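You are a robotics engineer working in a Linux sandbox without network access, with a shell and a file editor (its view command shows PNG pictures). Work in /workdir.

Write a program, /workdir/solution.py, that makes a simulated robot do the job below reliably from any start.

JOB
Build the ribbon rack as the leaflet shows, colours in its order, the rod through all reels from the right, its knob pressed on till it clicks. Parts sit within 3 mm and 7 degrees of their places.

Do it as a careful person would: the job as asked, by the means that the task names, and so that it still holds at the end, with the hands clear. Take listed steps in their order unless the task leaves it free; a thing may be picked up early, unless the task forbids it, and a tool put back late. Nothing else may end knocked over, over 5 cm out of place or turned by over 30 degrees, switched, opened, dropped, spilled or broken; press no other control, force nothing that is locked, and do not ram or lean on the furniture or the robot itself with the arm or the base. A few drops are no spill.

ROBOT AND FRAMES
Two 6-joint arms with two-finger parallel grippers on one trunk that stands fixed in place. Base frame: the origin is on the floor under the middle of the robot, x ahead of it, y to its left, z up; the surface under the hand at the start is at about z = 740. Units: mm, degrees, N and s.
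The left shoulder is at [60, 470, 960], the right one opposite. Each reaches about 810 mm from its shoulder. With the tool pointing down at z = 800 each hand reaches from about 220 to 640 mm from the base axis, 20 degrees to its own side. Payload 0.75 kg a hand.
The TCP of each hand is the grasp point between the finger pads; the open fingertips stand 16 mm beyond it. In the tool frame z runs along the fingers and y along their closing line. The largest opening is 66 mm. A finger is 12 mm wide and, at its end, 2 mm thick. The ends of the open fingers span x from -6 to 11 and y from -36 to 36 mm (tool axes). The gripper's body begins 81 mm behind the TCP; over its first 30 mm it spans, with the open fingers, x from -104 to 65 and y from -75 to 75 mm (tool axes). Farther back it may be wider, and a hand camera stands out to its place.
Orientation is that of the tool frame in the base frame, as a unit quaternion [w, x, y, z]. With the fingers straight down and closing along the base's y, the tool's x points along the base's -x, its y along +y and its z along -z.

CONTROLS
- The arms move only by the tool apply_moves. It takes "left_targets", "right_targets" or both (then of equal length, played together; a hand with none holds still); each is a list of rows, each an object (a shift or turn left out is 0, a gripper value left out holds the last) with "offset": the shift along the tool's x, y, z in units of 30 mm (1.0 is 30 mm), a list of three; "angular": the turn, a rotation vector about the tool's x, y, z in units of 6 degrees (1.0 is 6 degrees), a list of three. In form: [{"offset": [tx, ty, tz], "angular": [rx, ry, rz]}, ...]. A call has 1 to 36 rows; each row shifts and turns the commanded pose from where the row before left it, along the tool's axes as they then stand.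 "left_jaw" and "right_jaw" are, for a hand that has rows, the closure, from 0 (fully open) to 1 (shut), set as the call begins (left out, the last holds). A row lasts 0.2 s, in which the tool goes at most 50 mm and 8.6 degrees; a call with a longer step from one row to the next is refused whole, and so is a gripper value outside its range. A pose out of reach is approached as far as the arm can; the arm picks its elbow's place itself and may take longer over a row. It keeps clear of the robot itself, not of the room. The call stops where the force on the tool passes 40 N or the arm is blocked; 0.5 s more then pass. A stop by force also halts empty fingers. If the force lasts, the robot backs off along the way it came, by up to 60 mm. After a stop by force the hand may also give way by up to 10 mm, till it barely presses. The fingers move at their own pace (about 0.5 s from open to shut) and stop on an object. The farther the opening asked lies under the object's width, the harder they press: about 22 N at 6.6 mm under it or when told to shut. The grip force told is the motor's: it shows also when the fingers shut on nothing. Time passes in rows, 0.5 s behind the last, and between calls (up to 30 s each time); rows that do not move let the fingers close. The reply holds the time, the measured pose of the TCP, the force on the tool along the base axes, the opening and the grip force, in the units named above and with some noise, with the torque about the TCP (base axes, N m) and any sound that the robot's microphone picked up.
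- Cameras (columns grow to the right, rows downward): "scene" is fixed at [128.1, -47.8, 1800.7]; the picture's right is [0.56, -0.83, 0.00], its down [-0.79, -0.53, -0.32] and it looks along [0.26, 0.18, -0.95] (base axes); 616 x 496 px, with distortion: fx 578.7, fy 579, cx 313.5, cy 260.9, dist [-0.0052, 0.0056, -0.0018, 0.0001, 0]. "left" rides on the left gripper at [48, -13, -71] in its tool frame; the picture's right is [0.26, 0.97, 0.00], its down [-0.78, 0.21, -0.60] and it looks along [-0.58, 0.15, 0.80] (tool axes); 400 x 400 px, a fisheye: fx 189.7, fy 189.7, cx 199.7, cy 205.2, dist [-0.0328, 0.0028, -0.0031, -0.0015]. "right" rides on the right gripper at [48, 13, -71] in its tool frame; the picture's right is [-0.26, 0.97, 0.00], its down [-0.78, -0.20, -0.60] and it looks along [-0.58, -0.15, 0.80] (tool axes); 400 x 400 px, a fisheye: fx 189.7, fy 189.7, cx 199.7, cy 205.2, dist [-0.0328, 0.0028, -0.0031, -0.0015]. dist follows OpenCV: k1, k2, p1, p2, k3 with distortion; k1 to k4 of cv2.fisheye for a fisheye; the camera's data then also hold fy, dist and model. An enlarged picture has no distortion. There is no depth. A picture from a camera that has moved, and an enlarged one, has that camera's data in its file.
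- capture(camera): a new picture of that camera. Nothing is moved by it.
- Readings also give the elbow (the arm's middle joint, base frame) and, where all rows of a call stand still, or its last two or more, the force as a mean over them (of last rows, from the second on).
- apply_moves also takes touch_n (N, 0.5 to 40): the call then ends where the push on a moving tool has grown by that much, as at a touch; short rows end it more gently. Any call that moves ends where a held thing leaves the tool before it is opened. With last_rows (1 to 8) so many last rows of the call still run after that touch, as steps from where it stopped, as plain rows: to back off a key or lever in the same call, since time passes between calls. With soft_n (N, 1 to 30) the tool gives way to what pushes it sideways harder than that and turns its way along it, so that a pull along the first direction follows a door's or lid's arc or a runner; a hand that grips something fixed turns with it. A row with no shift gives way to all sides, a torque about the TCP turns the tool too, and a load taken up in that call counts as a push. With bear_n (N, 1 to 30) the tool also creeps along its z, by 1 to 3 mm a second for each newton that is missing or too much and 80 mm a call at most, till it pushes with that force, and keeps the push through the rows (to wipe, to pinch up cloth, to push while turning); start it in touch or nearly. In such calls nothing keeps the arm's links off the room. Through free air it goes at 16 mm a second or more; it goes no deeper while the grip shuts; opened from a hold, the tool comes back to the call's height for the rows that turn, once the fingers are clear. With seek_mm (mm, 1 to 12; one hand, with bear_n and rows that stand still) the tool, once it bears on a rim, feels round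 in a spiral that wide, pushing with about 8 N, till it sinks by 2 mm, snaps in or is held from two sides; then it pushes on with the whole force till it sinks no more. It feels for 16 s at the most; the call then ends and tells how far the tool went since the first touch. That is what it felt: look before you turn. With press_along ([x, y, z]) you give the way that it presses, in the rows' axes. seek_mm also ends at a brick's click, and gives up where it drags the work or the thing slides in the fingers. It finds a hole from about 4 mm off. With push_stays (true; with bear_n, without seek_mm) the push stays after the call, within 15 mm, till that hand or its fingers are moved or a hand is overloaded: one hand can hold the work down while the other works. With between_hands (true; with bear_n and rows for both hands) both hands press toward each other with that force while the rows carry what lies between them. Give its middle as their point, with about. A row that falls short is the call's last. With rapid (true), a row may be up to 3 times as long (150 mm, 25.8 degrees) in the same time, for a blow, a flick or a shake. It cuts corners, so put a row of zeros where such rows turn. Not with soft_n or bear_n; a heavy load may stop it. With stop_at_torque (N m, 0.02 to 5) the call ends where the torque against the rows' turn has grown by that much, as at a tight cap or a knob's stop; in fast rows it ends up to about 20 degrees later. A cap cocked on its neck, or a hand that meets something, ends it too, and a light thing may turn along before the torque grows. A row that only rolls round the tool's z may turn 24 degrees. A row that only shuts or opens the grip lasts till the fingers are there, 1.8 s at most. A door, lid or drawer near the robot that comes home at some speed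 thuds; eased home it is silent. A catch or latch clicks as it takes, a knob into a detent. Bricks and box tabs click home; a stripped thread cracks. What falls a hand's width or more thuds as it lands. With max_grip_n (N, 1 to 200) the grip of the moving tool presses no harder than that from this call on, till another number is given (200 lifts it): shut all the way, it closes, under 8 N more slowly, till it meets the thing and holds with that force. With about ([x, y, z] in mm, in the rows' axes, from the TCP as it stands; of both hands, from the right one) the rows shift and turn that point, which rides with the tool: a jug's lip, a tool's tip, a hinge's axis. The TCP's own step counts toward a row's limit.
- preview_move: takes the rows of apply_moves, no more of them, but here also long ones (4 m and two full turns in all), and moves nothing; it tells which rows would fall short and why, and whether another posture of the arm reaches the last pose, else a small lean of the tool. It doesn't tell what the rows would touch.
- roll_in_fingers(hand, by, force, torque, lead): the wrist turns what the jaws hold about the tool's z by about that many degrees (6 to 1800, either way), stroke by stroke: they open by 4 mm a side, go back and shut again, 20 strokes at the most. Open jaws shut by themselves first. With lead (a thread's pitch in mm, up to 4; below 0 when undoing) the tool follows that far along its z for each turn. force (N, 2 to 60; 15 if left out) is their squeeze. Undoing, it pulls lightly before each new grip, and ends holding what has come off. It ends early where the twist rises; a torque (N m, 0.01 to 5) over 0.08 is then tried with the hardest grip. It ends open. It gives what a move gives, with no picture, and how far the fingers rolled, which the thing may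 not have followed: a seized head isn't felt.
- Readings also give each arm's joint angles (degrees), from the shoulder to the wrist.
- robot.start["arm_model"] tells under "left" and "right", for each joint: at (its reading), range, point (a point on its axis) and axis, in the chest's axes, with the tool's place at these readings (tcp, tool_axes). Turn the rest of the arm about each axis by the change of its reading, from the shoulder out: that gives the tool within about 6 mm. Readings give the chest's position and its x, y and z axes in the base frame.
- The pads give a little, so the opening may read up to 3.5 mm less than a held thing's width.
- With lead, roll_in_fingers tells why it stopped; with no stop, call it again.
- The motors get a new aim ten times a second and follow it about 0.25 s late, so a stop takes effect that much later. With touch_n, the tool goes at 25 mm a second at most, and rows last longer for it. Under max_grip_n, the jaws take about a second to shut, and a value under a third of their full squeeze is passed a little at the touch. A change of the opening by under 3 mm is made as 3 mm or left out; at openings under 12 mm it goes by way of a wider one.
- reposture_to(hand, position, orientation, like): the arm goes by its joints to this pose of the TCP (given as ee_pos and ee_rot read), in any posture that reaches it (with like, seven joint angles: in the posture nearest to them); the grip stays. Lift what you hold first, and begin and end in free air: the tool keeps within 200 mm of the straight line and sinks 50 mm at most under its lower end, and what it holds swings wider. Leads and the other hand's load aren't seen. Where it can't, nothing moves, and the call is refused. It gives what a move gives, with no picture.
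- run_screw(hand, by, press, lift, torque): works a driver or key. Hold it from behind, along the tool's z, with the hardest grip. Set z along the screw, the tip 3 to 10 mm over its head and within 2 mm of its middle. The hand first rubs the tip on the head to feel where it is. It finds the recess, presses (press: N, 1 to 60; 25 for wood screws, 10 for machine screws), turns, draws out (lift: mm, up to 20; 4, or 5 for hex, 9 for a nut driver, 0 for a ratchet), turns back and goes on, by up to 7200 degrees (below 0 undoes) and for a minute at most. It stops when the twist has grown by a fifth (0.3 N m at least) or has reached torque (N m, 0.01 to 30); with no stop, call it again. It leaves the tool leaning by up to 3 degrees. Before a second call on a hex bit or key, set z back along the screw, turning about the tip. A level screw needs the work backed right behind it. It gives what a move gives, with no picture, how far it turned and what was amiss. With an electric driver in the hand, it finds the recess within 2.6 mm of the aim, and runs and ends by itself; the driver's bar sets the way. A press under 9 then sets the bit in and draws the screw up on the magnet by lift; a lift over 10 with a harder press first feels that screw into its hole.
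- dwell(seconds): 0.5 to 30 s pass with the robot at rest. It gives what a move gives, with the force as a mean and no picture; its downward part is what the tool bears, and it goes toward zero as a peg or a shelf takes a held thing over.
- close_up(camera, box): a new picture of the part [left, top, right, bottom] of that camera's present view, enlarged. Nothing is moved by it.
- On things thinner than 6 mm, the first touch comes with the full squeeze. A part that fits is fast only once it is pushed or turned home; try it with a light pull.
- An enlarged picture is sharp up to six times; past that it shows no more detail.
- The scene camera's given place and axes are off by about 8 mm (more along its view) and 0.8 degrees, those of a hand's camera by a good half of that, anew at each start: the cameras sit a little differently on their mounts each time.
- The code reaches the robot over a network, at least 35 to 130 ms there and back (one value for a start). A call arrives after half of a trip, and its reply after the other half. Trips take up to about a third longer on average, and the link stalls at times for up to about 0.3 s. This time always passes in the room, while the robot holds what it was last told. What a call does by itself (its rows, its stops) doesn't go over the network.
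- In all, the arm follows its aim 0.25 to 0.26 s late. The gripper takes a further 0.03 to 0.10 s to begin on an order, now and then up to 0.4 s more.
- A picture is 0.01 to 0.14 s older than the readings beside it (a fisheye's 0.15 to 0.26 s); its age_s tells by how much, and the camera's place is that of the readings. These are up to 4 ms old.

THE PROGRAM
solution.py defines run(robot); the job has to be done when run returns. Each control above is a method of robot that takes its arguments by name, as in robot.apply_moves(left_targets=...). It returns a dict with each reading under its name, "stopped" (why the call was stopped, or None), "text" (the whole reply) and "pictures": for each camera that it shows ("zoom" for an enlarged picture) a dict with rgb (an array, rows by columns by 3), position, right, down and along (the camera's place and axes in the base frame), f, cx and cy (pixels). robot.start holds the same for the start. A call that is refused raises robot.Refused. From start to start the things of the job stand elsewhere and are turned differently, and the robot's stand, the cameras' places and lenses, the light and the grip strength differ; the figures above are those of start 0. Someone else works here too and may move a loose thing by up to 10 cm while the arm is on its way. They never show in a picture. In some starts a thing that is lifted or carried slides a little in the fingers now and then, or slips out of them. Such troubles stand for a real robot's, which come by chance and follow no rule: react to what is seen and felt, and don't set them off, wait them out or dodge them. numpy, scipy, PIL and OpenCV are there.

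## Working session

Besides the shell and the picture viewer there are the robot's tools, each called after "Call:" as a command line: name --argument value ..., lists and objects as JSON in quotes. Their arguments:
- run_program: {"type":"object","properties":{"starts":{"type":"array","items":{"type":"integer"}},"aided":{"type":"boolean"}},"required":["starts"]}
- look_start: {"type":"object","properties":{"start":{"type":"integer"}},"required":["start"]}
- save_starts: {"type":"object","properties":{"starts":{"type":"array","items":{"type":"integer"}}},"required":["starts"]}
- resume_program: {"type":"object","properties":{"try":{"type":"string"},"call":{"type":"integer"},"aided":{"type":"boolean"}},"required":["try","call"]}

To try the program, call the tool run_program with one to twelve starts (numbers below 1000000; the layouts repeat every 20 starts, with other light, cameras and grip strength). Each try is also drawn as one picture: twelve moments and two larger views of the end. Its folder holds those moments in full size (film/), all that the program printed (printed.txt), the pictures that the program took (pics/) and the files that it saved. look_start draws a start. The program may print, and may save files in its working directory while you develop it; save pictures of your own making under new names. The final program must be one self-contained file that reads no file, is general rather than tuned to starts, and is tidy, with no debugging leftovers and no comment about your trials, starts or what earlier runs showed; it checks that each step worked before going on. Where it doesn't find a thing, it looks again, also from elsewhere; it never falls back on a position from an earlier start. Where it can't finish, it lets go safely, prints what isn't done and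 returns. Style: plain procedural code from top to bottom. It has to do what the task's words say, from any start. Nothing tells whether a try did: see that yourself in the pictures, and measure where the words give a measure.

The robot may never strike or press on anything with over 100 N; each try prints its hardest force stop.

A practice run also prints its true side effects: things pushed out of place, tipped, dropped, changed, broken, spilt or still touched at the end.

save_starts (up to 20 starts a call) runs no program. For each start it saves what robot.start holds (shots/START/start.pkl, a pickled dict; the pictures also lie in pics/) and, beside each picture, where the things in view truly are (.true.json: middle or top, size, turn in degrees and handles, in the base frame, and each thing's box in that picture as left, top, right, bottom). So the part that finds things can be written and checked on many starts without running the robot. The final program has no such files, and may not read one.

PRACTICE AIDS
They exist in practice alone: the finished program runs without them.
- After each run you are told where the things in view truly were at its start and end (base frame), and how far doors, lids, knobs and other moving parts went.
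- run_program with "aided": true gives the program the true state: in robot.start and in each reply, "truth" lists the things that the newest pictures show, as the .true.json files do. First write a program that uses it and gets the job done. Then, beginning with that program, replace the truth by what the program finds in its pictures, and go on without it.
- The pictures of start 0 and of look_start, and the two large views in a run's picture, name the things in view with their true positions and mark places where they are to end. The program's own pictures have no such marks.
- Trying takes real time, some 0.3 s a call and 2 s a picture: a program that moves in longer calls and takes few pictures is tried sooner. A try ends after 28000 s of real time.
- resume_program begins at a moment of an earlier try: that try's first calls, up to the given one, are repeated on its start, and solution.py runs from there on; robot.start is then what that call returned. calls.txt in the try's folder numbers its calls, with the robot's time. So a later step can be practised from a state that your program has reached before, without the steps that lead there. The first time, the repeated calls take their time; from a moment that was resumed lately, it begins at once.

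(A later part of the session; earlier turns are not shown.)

```bash
cd /workdir/dev; cat src/grip.py src/belief.py
```

```text
# ---------------------------------------------------------------- gripping
# A grip is the tool's pose in the frame of a thing. A span is the thing's thickness between the
# fingers, and how far they open to take it.

SPANS = {"base": (42, 58), "end": (9, 25), "divider": (4, 20), "reel": (55, 66), "rod": (24, 42), "knob": (24, 44),
         "bar": (12, 25)}
EDGEWISE = {"end": (7.5, 14.5), "divider": (60, 66)}
SHAFT = (8, 22)
GRIP_SLIP = spread_of([0.8, 0.2, 0.8], [0.6, 2.5, 0.6])
ROLLS = [turn(EX, a) for a in range(0, 360, 10)]
FLIPS = [shift(), turn(EZ, 180)]
SYMMETRY = {"end": [shift()], "divider": FLIPS, "rod": ROLLS, "knob": ROLLS,
            "reel": [F @ R for F in FLIPS for R in ROLLS], "bar": [F @ R for F in FLIPS for R in ROLLS[::9]]}


def tool_turn(yaw, tilt):
    """The tool pointing down and then tipped towards yaw; the camera is on the side it is tipped away from."""
    return turn(EZ, yaw) @ turn(EY, 180 - tilt)


def grip_at(point, yaw, tilt):
    return shift(*point) @ tool_turn(yaw, tilt) @ shift(*-PINCH)


def span(name, grip):
    kind = kind_of(name)
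    if kind == "rod" and apply(grip, PINCH)[0] < -12:
        return SHAFT
    return EDGEWISE[kind] if kind in EDGEWISE and abs(grip[0, 1]) < 0.7 else SPANS[kind]


def above(T, mm):
    """A tool pose backed off from what lies between its fingers, as nearly upwards as they allow."""
    up = EZ - T[2, 1] * T[:3, 1]
    return pose(mm * unit(up - (1 - np.linalg.norm(up)) * T[:3, 2])) @ T


def lost(w, name):
    """Notes that a thing has to be looked for, and returns the trouble to raise."""
    forget(w, name)
    w["lost"].append(name)
    return Trouble("the %s is not where it was" % name)


def look(w, hand, points, names, margin=0.08):
    """Takes a picture of some points and tells which of the things named it shows."""
    view = snap(w, hand, points, margin)
    return [observe(w, hand, view, name) for name in names]


def expect(w, hand, points, names, margin=0.08):
    """Takes a picture that has to show the last thing named; the first, which bears the others, may have slid.
    Else the first that it lacks is lost."""
    view = snap(w, hand, points, margin)
    for least in (0.35, 0.45):
        seen = [observe(w, hand, view, name, least) for name in names]
        if seen[-1]:
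            return view
        jostle(w, names[0], 6, 2)
    raise lost(w, names[seen.index(False)])


def blocking(w, hand, T):
    """The share of the table that an arm hides from the scene camera."""
    joints = np.vstack([chain(hand, joints_for(hand, T)[0])[1][1:4], T[:3, 3]])
    eye = where(w, "scene camera")[:3, 3]
    arm, rays = np.linspace(joints[:-1], joints[1:], 6).reshape(-1, 3) - eye, WORKTOP[::37] - eye
    return np.mean(np.linalg.norm(np.cross(rays[:, None], arm), axis=2).min(axis=1) < 75 * np.linalg.norm(rays, axis=1))


def park(w, hand):
    """Takes a hand out of the way, unless it holds the rod."""
    outer, inner = (shift(x, y * SIDE[hand], 1060) @ tool_turn(yaw * SIDE[hand], 0) for x, y, yaw in ((215, 530, 20), (110, 270, -70)))
    goal = inner if blocking(w, hand, inner) < blocking(w, hand, outer) - 0.12 else outer
    if held(w, hand) != "rod" and np.linalg.norm((where(w, hand) - goal)[:3, 3]) > 60:
        travel(w, hand, goal, None if held(w, hand) else 66)


def stand_clear(w):
    for hand in SIDE:
        park(w, hand)


def viewpoints(w, hand, point, distance=125, also=()):
    """Free tool poses from which a hand's camera sees a point, the plainest postures first."""
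    others = in_the_way(w, hand) + list(also)
    poses = [shift(*point) @ tool_turn(yaw, tilt) @ shift(-15, 0, -distance)
             for yaw in range(-180, 180, 20) for tilt in (-20, 0, 20, 40)]
    poses = [T for T in poses if min(room_at(hand, T), room_at(hand, raised(T, 30))) > 8 and gap(load_of(w, hand, T, 66), others) >= 30]
    return sorted(poses, key=lambda T: np.abs(joints_for(hand, T)[0] - [0, 0, 0, 0, 1.2, 0])[3:].sum())


def watch(w, hand, point, direction, also=(), distances=(135, 170)):
    """Takes a hand's camera to where it sees a point most nearly along a direction."""
    poses = [T for distance in distances for T in viewpoints(w, hand, point, distance, also)]
    if not poses:
        raise Trouble("the %s hand has no place to look from" % hand)
    travel(w, hand, max(poses, key=lambda T: unit(point - apply(T, w["mount"][hand][:3, 3])) @ unit(direction)), 66)


def calibrate(w, hand):
    """Learns a hand's errors from its own fingers and from a large thing seen in several postures."""
    for name in ("base", "stand", "rest", "cradle"):
        poses, used = viewpoints(w, hand, where(w, name)[:3, 3] + 15 * EZ) if name in w["things"] else [], []
        if len(poses) > 5:
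            break
    else:
        raise Trouble("the %s hand has nothing to take its bearings from" % hand)
    fingers = False
    for _ in range(4):
        wrists = [joints_for(hand, T)[0][3:] * [1.5, 2, 0.7] for T in poses]
        k = int(np.argmax([min((np.linalg.norm(q - u) for u in used), default=0) for q in wrists]))
        travel(w, hand, poses[k], 66, margin=30)
        used.append(wrists[k])
        tips = apply(where(w, hand), box_corners((0, 10), (-36, 36), (-15, 16)))
        fingers = fingers or observe(w, hand, snap(w, hand, tips, 0.08), hand, 0.62 - 0.06 * len(used))
        expect(w, hand, corners_of(w, name), [name], 0.12)
    if not fingers:
        raise Trouble("the %s camera does not show the fingers" % hand)
    w["calibrated"].append(hand)


def ready(w, hand):
    """Gets the other hand out of the way. Tells whether this hand's errors were learnt before; if not, learns them."""
    park(w, other_hand(hand))
    if hand in w["calibrated"]:
        return True
    calibrate(w, hand)
    return False


def firm(w, hand, thickness):
    return max(1.0, thickness - 6) < opening(w, hand) < thickness + 4


def check_grip(w, hand):
    name = held(w, hand)
    if name and not firm(w, hand, span(name, inv(w["value"][name]))[0]):
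        hang(w, name, None, where(w, name), spread_of(5, 5))
        lost(w, name)
        raise Trouble("the %s has slipped out of the fingers" % name)


def slip_of(w, name):
    """How a thing may shift between the fingers, in the thing's own frame."""
    A = seen_from(shift(*-PINCH) @ w["value"][name])
    return A @ GRIP_SLIP @ A.T


def see_held(w, camera, view, name):
    """Finds how a thing now sits in the fingers."""
    for size, least in ((0.5, 0.35 if kind_of(name) == "divider" else 0.45), (8, 0.35), (40, 0.4)):
        loosen(w, name, size * slip_of(w, name))
        if observe(w, camera, view, name, least):
            return
    raise Trouble("the camera does not show the %s in the fingers" % name)


def grasp(w, hand, name, grip, limits=(1.5, 1.2, 1.5), twin=np.eye(4)):
    """Closes a hand on a thing. The twin is the turn, one that leaves the thing looking the same,
    in whose frame the grip is given."""
    thickness, width = span(name, grip)
    names = [w["parent"][name], name] if w["parent"][name] else [name]

    def goal():
        T = where(w, name) @ twin @ grip
        return raised(T, max(0, -over_table(gripper(T, width)[:4])))

    planned = gap(gripper(goal(), width), standing(w, (name,)), 2)
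    travel(w, hand, above(goal(), 45), width)
    expect(w, hand, corners_of(w, name), names, 0.2)
    if gap(gripper(goal(), width), standing(w, (name,))) < planned - 3:
        raise Trouble("the %s needs another grip where it is now" % name)
    move(w, hand, [above(goal(), mm) for mm in (33, 0)])
    if miss(w, hand, goal(), PINCH)[0][2] < -6:
        raise lost(w, name)
    expect(w, hand, corners_of(w, name), names, 0.2)
    settle(w, hand, goal(), where(w, hand), limits)
    set_jaw(w, hand, 0)
    if not firm(w, hand, thickness):
        raise lost(w, name)
    hang(w, name, hand, between(w, hand, name) @ twin, spread_of(0.5, 0.5))


def release(w, hand, T=None):
    """Lets a thing go, on the table at the pose T or else in the rack."""
    name = held(w, hand)
    width = span(name, inv(w["value"][name]))[1]
    if T is None:
        hang(w, name, "base", between(w, "base", name), spread_of(1.5, 1.5))
    else:
        leave_at(w, name, T, 4, 3)
    set_jaw(w, hand, width)


def jostle(w, name, mm=1.0, degrees=0.6):
    """Allows for a thing having slid on the table."""
    loosen(w, name, upright_spread(where(w, name), mm, 0.02, 0.01, degrees))


def carrying(w, hand, T):
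    """The tool pose at which the thing in a hand has the pose T."""
    return T @ inv(w["value"][held(w, hand)])


def leeway(hand, T):
    """How many mm a hand has to spare at a pose: in its reach, and before it or its sight meets the robot itself."""
    room = room_at(hand, T)
    return room if room < 0 else min(room, 3 * gap(gripper(T, 42), ROBOT, 20) - 30, 15 + gap([(SIGHT, T)], ROBOT, 15))


def ease(hand, T, width, others):
    """How well a hand gets to a pose among other things: 23 at best, below 0 where it is cramped."""
    if T[2, 2] > -0.45:
        return -1000.0
    room = min(room_at(hand, T), room_at(hand, above(T, 45)))
    if room < 0:
        return room - 100
    bodies = gripper(T, width)
    return min(room / 2, 8) + 3 * min(gap(bodies, others, 5), over_table(bodies[:4]) + 2, over_table(bodies[4:]) - 1) - 2 * abs(T[2, 1])


def easiest(hand, name, T, grip, others):
    """The ease of a grip on a thing at the pose T, and the twin that gives it."""
    width = span(name, grip)[1]
    return max(((ease(hand, T @ S @ grip, width, others), S) for S in SYMMETRY[kind_of(name)]), key=lambda option: option[0])


# ---------------------------------------------------------------- what is known, and how well
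# One Kalman filter holds the poses of the things, of the cameras on their mounts, and the errors of
# the joints' readings. Each entry has six numbers and hangs on a parent (None: the room).

def spread_of(mm, degrees):
    return np.diag(np.concatenate([np.ones(3) * mm, np.ones(3) * np.radians(degrees)]) ** 2)


def seen_from(T):
    """Turns six numbers of a small move in an outer frame into those in the frame T."""
    R, p = T[:3, :3], T[:3, 3]
    return np.block([[R.T, R.T @ np.cross(p, np.eye(3))], [np.zeros((3, 3)), R.T]])


def upright_spread(T, across, up, tip, spin, about=(0, 0, 0)):
    """Spread of a pose T, given across and along the room's vertical (mm and degrees)."""
    A = seen_from(pose(R=T[:3, :3]) @ pose(-np.asarray(about)))
    return A @ spread_of([across, across, up], [tip, tip, spin]) @ A.T


def believe(w, name, value, spread, parent=None):
    if name not in w["rows"]:
        w["rows"][name] = np.arange(6) + len(w["cov"])
        w["cov"] = np.pad(w["cov"], (0, 6))
    rows = w["rows"][name]
    w["cov"][rows, :] = w["cov"][:, rows] = 0
    w["value"][name], w["parent"][name] = value, parent
    loosen(w, name, spread)


def loosen(w, name, spread):
    w["cov"][np.ix_(w["rows"][name], w["rows"][name])] += spread


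def nudged(value, change):
    return value + change if value.ndim == 1 else value @ small(change)


def where(w, name):
    """The pose in the room of a thing, a camera or a hand's tool."""
    if name is None:
        return np.eye(4)
    if name in SIDE:
        return chain(name, w["joints"][name] + w["value"][name + " joints"])[0] @ w["value"][name]
    return where(w, w["parent"][name]) @ w["value"][name]


def between(w, a, b):
    return inv(where(w, a)) @ where(w, b)


def lineage(w, name):
    if name is None:
        return []
    return [name, name + " joints"] if name in SIDE else [name] + lineage(w, w["parent"][name])


def sensitivity(w, a, b):
    """How the pose of b, seen from a, changes with the filter's numbers."""
    back = between(w, b, a)
    J = np.zeros((6, len(w["cov"])))
    for name in set(lineage(w, a)) ^ set(lineage(w, b)):
        value = w["value"][name]
        for row, step in zip(w["rows"][name], np.eye(6) * 1e-4):
            w["value"][name] = nudged(value, step)
            J[:, row] = six(back @ between(w, a, b)) / 1e-4
        w["value"][name] = value
    return J


def derive(w, name, J):
    """Makes an entry's error the combination J of the filter's errors."""
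    rows = w["rows"][name]
    w["cov"][rows, :] = J @ w["cov"]
    w["cov"][:, rows] = w["cov"] @ J.T


def absorb(w, J, spread, fit):
    """Takes a fitted pose into the filter. Each pose's doubt keeps its place and axes as the pose changes."""
    gain = w["cov"] @ J.T @ np.linalg.inv(spread)
    change = gain @ fit["change"]
    w["cov"] -= gain @ (spread - np.linalg.inv(np.linalg.inv(spread) + fit["info"])) @ gain.T
    w["cov"] = (w["cov"] + w["cov"].T) / 2
    for name, rows in w["rows"].items():
        w["value"][name] = nudged(w["value"][name], change[rows])
        if w["value"][name].ndim == 2:
            derive(w, name, seen_from(small(change[rows])) @ np.eye(len(change))[rows])


def forget(w, name):
    """Leaves a thing, and all that stands on it, out of the known things."""
    w["things"] = [other for other in w["things"] if name not in (other, w["parent"][other])]


def hang(w, name, parent, value, spread):
    believe(w, name, value, spread, parent)
    w["things"] = [other for other in w["things"] if other != name] + [name]


def leave_at(w, name, T, mm, degrees):
    """Notes that a hand has left a thing on the table at the pose T. It shares the hand's errors in the table's plane."""
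    A = seen_from(pose(R=T[:3, :3]))
    derive(w, name, A @ np.diag([1, 1, 0, 0, 0, 1]) @ A.T @ sensitivity(w, None, name))
    w["value"][name], w["parent"][name] = T, None
    loosen(w, name, upright_spread(T, mm, 0.3, 0.1, degrees))


ARM_SLACK = spread_of(1.0, 0.3)
FIT_ERROR = spread_of(0.15, 0.1)


def take_reading(w, hand, T):
    """Notes a tool's pose as read. The arm's remaining error is forgotten as the arm moves on."""
    moved = six(inv(w["read"].get(hand, T)) @ T)
    w["read"][hand], w["joints"][hand] = T, joints_for(hand, T)[0]
    kept = np.exp(-np.linalg.norm(moved[:3]) / 200 - np.linalg.norm(moved[3:]) / 0.8)
    rows = w["rows"][hand]
    w["cov"][rows, :] *= kept
    w["cov"][:, rows] *= kept
    w["value"][hand] = small(kept * six(w["value"][hand]))
    loosen(w, hand, (1 - kept ** 2) * ARM_SLACK)


def take_reply(w, reply):
    w["reply"] = reply
    w["clicked"] |= any(sound in reply["text"].partition("heard:")[2] for sound in ("snap", "click"))
    for hand in SIDE:
        take_reading(w, hand, pose(reply[hand + "_ee_pos"], from_quat(reply[hand + "_ee_rot"])))


def new_world(robot):
    start = robot.start
    w = {"robot": robot, "rows": {}, "value": {}, "parent": {}, "cov": np.zeros((0, 0)), "things": [],
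         "read": {}, "joints": {}, "aim": {}, "mount": {}, "lens": start["pictures"], "calibrated": [], "colour": {},
         "lost": [], "clicked": False}
    believe(w, "scene camera", camera_pose(start["pictures"]["scene"]), spread_of([4, 4, 8], 0.5))
    for hand in SIDE:
        believe(w, hand, np.eye(4), ARM_SLACK)
        believe(w, hand + " joints", np.zeros(6), np.diag(np.radians([0.9, 0.9, 0.9, 3.5, 2.5, 5]) ** 2))
    take_reply(w, start)
    for hand in SIDE:
        w["mount"][hand] = inv(w["read"][hand]) @ camera_pose(start["pictures"][hand])
        believe(w, hand + " camera", w["mount"][hand], spread_of([3.5, 3.5, 5], 0.4), hand)
    return w


# ---------------------------------------------------------------- looking

def opening(w, hand):
    return w["reply"][hand + "_grip_width"]


def corners_of(w, name):
    return apply(where(w, name), shape_of(name)["corners"])


def snap(w, camera, points, margin=0.06):
    """An enlarged picture that covers the points, as far as the camera sees them."""
    lens = w["lens"][camera]
    seen = apply(inv(where(w, camera + " camera")), points)
    slopes = np.clip(seen[:, :2] / np.maximum(seen[:, 2:], 10), -1.1, 1.1)
    height, width = lens["rgb"].shape[:2]
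    half = (slopes.max(axis=0) - slopes.min(axis=0)) / 2 + margin
    half = max(half[0] / width, half[1] / height, 0.09 / lens["f"]) * np.array([width, height])
    middle = (slopes.max(axis=0) + slopes.min(axis=0)) / 2
    window = np.clip(middle + half * np.array([[-1, -1], [1, -1], [1, 1], [-1, 1]]), -1.15, 1.15)
    a, b, c, d = project(lens, np.column_stack([window, np.ones(4)]))
    left, top = np.clip([max(a[0], d[0]), max(a[1], b[1])], 0, [width - 30, height - 30])
    right, bottom = np.clip([min(b[0], c[0]), min(c[1], d[1])], [left + 24, top + 24], [width, height])
    reply = w["robot"].close_up(camera=camera, box=[int(left), int(top), int(right), int(bottom)])
    picture = reply["pictures"]["zoom"]
    if camera in SIDE:
        w["mount"][camera] = w["mount"][camera] @ small(0.1 * six(inv(w["read"][camera] @ w["mount"][camera]) @ camera_pose(picture)))
        take_reading(w, camera, camera_pose(picture) @ inv(w["mount"][camera]))
    return prepare(picture)


def screens(w, camera, but):
    """All that may stand between a camera and a thing."""
    back = inv(where(w, camera + " camera"))
    found = [(shape_of(name), back @ where(w, name), 0.4) for name in w["things"] if name != but]
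    return found + [(finger_shape(opening(w, hand)), back @ where(w, hand), 0.8) for hand in SIDE if hand != but]


def match(w, camera, view, name, shape=None, aside=np.inf):
    """Fits a thing, or a hand's fingers, to a picture just taken."""
    J = sensitivity(w, camera + " camera", name)
    spread = J @ w["cov"] @ J.T + FIT_ERROR
    shape = shape or (finger_shape(opening(w, name)) if name in SIDE else shape_of(name))
    fit = fit_shape(view, shape, between(w, camera + " camera", name), spread, screens(w, camera, name), aside)
    return fit and dict(fit, J=J, spread=spread)


def observe(w, camera, view, name, least=0.35, shape=None, aside=np.inf):
    """Updates the filter from what a picture just taken shows of a thing. Tells whether it was there."""
    fit = match(w, camera, view, name, shape, aside)
    if fit is None or fit["match"] - 0.002 * fit["odd"] < least:
        return False
    absorb(w, fit["J"], fit["spread"], fit)
    return True
```

```bash
cd /workdir/dev; cat src/move.py src/room.py
```

```text
# ---------------------------------------------------------------- moving
# The joints sag under their load and stick until the command leads them by their friction, so
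# each command carries that lead.

class Trouble(Exception):
    """A step did not go as planned."""


def lead_of(hand, q):
    """The lead (radians) that each joint needs against its load, and against its friction."""
    T, points, axes = chain(hand, q)
    weights = [(2, (points[1] + points[2]) / 2, 7.8), (4, (points[2] + points[3]) / 2, 7.8),
               (6, points[3] + 80 * T[:3, 2], 6.9)]
    load = sum(np.sum(np.cross(at - points, -EZ * newtons) * axes, axis=1) * (np.arange(6) < last)
               for last, at, newtons in weights) / 1000
    sag = -load * [0, 0.162, 0.14, 0.8, 0.45, 0]
    friction = np.array([0.06, 0.1, 0.1, 0.16, 0.16, 0.16]) + np.abs(load) * [0, 0.095, 0.11, 0, 0, 0]
    return np.radians(sag), np.radians(friction)


def reading_for(w, hand, T):
    """The joint readings at which the tool truly has the pose T."""
    return joints_for(hand, T @ inv(w["value"][hand]))[0] - w["value"][hand + " joints"]


def room_at(hand, T):
    """How many mm of reach are left at a tool pose; below 0 where it is out of reach."""
    q, left = joints_for(hand, T)
    inside = np.degrees(np.minimum(q - JOINT_RANGE[:, 0], JOINT_RANGE[:, 1] - q)) - [6, 3, 8, 8, 6, 12]
    return min(left - 3, 3 * inside[[0, 1, 3, 4, 5]].min(), 3 * (np.degrees(q[4]) - 15), 3 * (168 - np.degrees(q[2])))


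def rows_through(w, hand, aims):
    rows = []
    for T in aims:
        d = six(inv(w["aim"][hand]) @ T)
        n = int(max(np.linalg.norm(d[:3]) / 48, np.degrees(np.linalg.norm(d[3:])) / 8.3)) + 1
        start = w["aim"][hand]
        for k in range(1, n + 1):
            step = six(inv(w["aim"][hand]) @ start @ small(d * k / n))
            rows.append({"offset": (step[:3] / 30).tolist(), "angular": (np.degrees(step[3:]) / 6).tolist()})
            w["aim"][hand] = w["aim"][hand] @ small(step)
    return rows


def anchor(w, hand):
    """Commands the pose that the hand has, so that the commanded pose is known again."""
    q = w["joints"][hand] + lead_of(hand, w["joints"][hand])[0]
    T = chain(hand, q)[0]
    try:
        take_reply(w, w["robot"].reposture_to(hand=hand, position=T[:3, 3].tolist(), orientation=to_quat(T[:3, :3]),
                                              like=w["reply"][hand + "_joint angles"]))
    except w["robot"].Refused:
        T = w["read"][hand]
    w["aim"][hand] = T


def command(w, joints, **options):
    """Plays lists of commanded joint angles, one list for each hand that moves."""
    rows = {hand: rows_through(w, hand, [chain(hand, q)[0] for q in qs]) for hand, qs in joints.items()}
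    count = max(len(r) for r in rows.values())
    for first in range(0, count, 36):
        targets = {hand + "_targets": (r + [{"offset": [0, 0, 0]}] * count)[first:min(first + 36, count)]
                   for hand, r in rows.items()}
        take_reply(w, w["robot"].apply_moves(**targets, **options))
        why = w["reply"]["stopped"]
        if why:
            for hand in joints:
                anchor(w, hand)
            raise Trouble(why)


def commanded(w, hand):
    return joints_for(hand, w["aim"][hand])[0]


def led(w, hand, path):
    """Commands that take the joints along a path of readings."""
    last, result = w["joints"][hand], []
    sag, friction = lead_of(hand, last)
    strain = np.clip((commanded(w, hand) - last - sag) / friction, -1, 1)
    for q in path:
        sag, friction = lead_of(hand, q)
        strain = np.clip(strain + (q - last) / np.radians(0.06), -1, 1)
        result.append(q + sag + strain * friction)
        last = q
    return result


def glide(hand, start, goal, stride):
    """Tool poses from one to another. In a wide swing the wrist goes straight and its joints turn evenly."""
    qa, qb = joints_for(hand, start)[0], joints_for(hand, goal)[0]
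    twist = rotvec(start[:3, :3].T @ goal[:3, :3])
    swing = max(np.abs(qb - qa)[3:].max(), np.linalg.norm(twist))
    n = int(max(np.linalg.norm(goal[:3, 3] - start[:3, 3]) / stride, np.degrees(swing) / 7.5)) + 1
    poses = []
    for s in np.arange(1, n + 1) / n:
        T = pose(start[:3, 3] + s * (goal[:3, 3] - start[:3, 3]), start[:3, :3] @ rot(s * twist))
        if swing > 0.8:
            T[:3, :3] = chain(hand, qa + s * (qb - qa))[0][:3, :3]
            T[:2, 3] += HAND * (T[:2, 2] - start[:2, 2] - s * (goal[:2, 2] - start[:2, 2]))
        poses.append(T)
    return poses


def track(hand, start, goals, stride):
    """Tool poses, one a row, through the goals, with a pause at each."""
    poses = []
    for goal in goals:
        poses += glide(hand, poses[-1] if poses else start, goal, stride) + [goal]
    return poses


def jaw_option(hand, width):
    return {} if width is None else {hand + "_jaw": float(np.clip(1 - width / 66, 0, 1))}


def follow(w, hand, poses, width=None):
    if min(room_at(hand, T) for T in poses) < min(-4, room_at(hand, where(w, hand))):
        raise Trouble("a place is out of the %s hand's reach" % hand)
    command(w, {hand: led(w, hand, [reading_for(w, hand, T) for T in poses])}, **jaw_option(hand, width))


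def move(w, hand, goals, speed=60.0, width=None):
    follow(w, hand, track(hand, where(w, hand), goals, 0.2 * speed), width)


def set_jaw(w, hand, width):
    command(w, {hand: [commanded(w, hand)] * 4}, **jaw_option(hand, width))


def raised(T, mm):
    return shift(z=mm) @ T


def drawn_in(hand, T):
    """The pose, moved level towards the shoulder as far as its reach asks for."""
    inward = unit((SHOULDER[hand] - T[:3, 3] + HAND * T[:3, 2]) * [1, 1, 0])
    while -150 < joints_for(hand, T)[1] < 8:
        T = pose(2 * inward) @ T
    return T


def lifted(hand, T, mm):
    """The pose raised by so many mm, or by as many as the arm allows."""
    poses = (drawn_in(hand, raised(T, z)) for z in np.linspace(mm, 0, 12))
    return next((U for U in poses if room_at(hand, U) > 0), T)


def travel(w, hand, goal, width=None, margin=16.0):
    """Goes to a pose in free air, no higher than the things on the way ask for."""
    start, others = where(w, hand), in_the_way(w, hand)
    wide = max(opening(w, hand), width or 0)

    def free(T):
        bodies = load_of(w, hand, T, wide)
        return min(gap(bodies, others, margin), over_table(bodies))

    limits, best = (free(start) - 1.5, free(goal) - 1.5), (-np.inf, None)
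    for rise in (0, 12, 25, 40, 55, 70, 90, 115, 145):
        level = max(start[2, 3], goal[2, 3]) + rise
        vias = [lifted(hand, T, level - T[2, 3]) for T in (start, goal)]
        poses = track(hand, start, [T for T, end in zip(vias, (start, goal)) if T[2, 3] > end[2, 3] + 1] + [goal], 30)
        worst = min(room_at(hand, T) for T in poses) - min(0, room_at(hand, start))
        for a, b in zip([start] + poses, poses):
            for T in glide(hand, a, b, 10):
                need = min(limit + 0.5 * np.linalg.norm(T[:2, 3] - end[:2, 3]) for limit, end in zip(limits, (start, goal)))
                worst = min(worst, free(T) - min(need, margin - 1))
            if worst < best[0]:
                break
        if worst > best[0]:
            best = (worst, poses)
        if worst >= 0:
            break
    if best[0] < -8:
        raise Trouble("the %s hand has no free way" % hand)
    follow(w, hand, best[1], width)


def miss(w, hand, goal, point):
    """How far a point of the tool is from where it is at the goal (mm), and the turn left (radians)."""
    here = where(w, hand)
    return apply(goal, point) - apply(here, point), rotvec(goal[:3, :3] @ here[:3, :3].T)


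def settle(w, hand, goal, frame, limits, point=PINCH, degrees=1.2, tries=8):
    """Works a point of the tool to within limits (mm along a frame's axes) of its goal, in small steps
    of as few joints as will do. The wrist, which moves in jumps, is left alone while it can be."""
    scale = frame[:3, :3].T / np.array(limits, float)[:, None]
    for left in range(tries, -1, -1):
        off, twist = miss(w, hand, goal, point)
        turned = np.degrees(np.linalg.norm(twist)) > degrees
        if np.abs(scale @ off).max() < 1 and not turned:
            return True
        if not left or np.linalg.norm(w["reply"][hand + "_force"]) > 24:
            return False
        q = w["joints"][hand]
        T, points, axes = chain(hand, q)
        levers = np.cross(axes, apply(T, point) - points)
        step = np.zeros(6)
        if turned:
            step = reading_for(w, hand, goal) - q
            step[np.abs(step) < np.radians([0.04, 0.1, 0.1, 0.25, 0.25, 0.25])] = 0
        else:
            for group in ([0], [2], [0, 2], [1], [0, 1], [1, 2], [0, 1, 2]):
                A = scale @ levers[group].T
                amounts = np.linalg.solve(A.T @ A + 2e3 * np.eye(len(group)), A.T @ scale @ off)
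                if np.abs(scale @ off - A @ amounts).max() < 0.7 or len(group) == 3:
                    step[group] = amounts
                    break
        sag, friction = lead_of(hand, q)
        aim, way = commanded(w, hand), np.sign(step)
        strain = np.maximum(way * (aim - q - sag), 0.7 * friction)
        command(w, {hand: [np.where(way != 0, q + sag + way * strain + 0.75 * step, aim)] * 2})


# ---------------------------------------------------------------- keeping clear of things

def hull_of(corners, step=3.5):
    """A convex body: its planes, points along its edges, and the middle and half size of its box."""
    hull = ConvexHull(corners)
    skin = [corners[hull.vertices]]
    for face, others in enumerate(hull.neighbors):
        for other in others:
            if other > face and hull.equations[face, :3] @ hull.equations[other, :3] < 0.9999:
                a, b = corners[np.intersect1d(hull.simplices[face], hull.simplices[other])]
                skin.append(np.linspace(a, b, int(np.linalg.norm(b - a) / step) + 2)[1:-1])
    centre = (corners.min(axis=0) + corners.max(axis=0)) / 2
    return {"planes": np.unique(hull.equations.round(5), axis=0), "skin": np.vstack(skin), "centre": centre,
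            "half": corners.max(axis=0) - centre}


BODIES = {kind: hull_of(shape["corners"]) for kind, shape in SHAPES.items()}
BODIES["base"] = hull_of(box_corners((-100, 100), (-58, 58), (0, BASE_TOP)))
FINGERS = [hull_of(corners) for corners in np.split(finger_shape(0)["corners"], 4)]
WRIST = [hull_of(box_corners(*sides)) for sides in (
    ((-28, 28), (-76, 76), (-108, -76)), ((28, 66), (-27, 27), (-92, -61)),
    ((-106, -28), (-25, 25), (-142, -81)), ((-38, 38), (-38, 38), (-225, -108)))]
SIGHT = hull_of(np.vstack([box_corners([48], (-13, 13), [-71]), box_corners((0, 100), (-30, 30), [60])]), 10)
ROBOT = [(hull_of(box_corners((0, 182), (-620, 620), (780, 836)), 10), np.eye(4))] + [
    (hull_of(np.vstack([ring(x, 0, 0, 85, 8) for x in (-20, 130)]), 10), shift(*at) @ turn(EY, 90)) for at in SHOULDER.values()]


def body_of(name):
    return BODIES[kind_of(name)]


def middle_of(w, name):
    return apply(where(w, name), body_of(name)["centre"])


def gripper(T, width):
    """The bodies of a gripper, each with its pose."""
    return [(b, T @ shift(y=np.sign(b["centre"][1]) * width / 2)) for b in FINGERS] + [(b, T) for b in WRIST]


def held(w, hand):
    return next((name for name in w["things"] if w["parent"][name] == hand), None)


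def load_of(w, hand, T, width=None):
    """The bodies that move with a hand."""
    name = held(w, hand)
    bodies = gripper(T, opening(w, hand) if width is None else width)
    return bodies + [(body_of(name), T @ w["value"][name])] if name else bodies


def standing(w, but=()):
    """The bodies of the robot's platform and of the things that no hand holds."""
    return ROBOT + [(body_of(name), where(w, name)) for name in w["things"] if name not in but and w["parent"][name] not in SIDE]


def other_hand(hand):
    return "right" if hand == "left" else "left"


def in_the_way(w, hand, but=()):
    other = other_hand(hand)
    return standing(w, but) + load_of(w, other, where(w, other))


def gap(movers, others, enough=30.0):
    """About the least distance between two sets of bodies; below 0 where they overlap."""
    if not others:
        return enough
    centres = np.array([apply(T, body["centre"]) for body, T in others])
    halves = np.array([np.abs(T[:3, :3]) @ body["half"] for body, T in others])
    for a, A in movers:
        apart = (np.abs(centres - apply(A, a["centre"])) - halves - np.abs(A[:3, :3]) @ a["half"]).max(axis=1)
        for k in np.flatnonzero(apart < enough):
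            b, B = others[k]
            T = inv(B) @ A
            depths = apply(T, a["skin"]) @ b["planes"][:, :3].T + b["planes"][:, 3]
            if depths.min(axis=0).max() < enough:
                back = apply(inv(T), b["skin"]) @ a["planes"][:, :3].T + a["planes"][:, 3]
                enough = min(enough, depths.max(axis=1).min(), back.max(axis=1).min())
    return enough


def over_table(movers):
    return min((body["skin"] @ T[2, :3]).min() + T[2, 3] for body, T in movers) - TABLE
```

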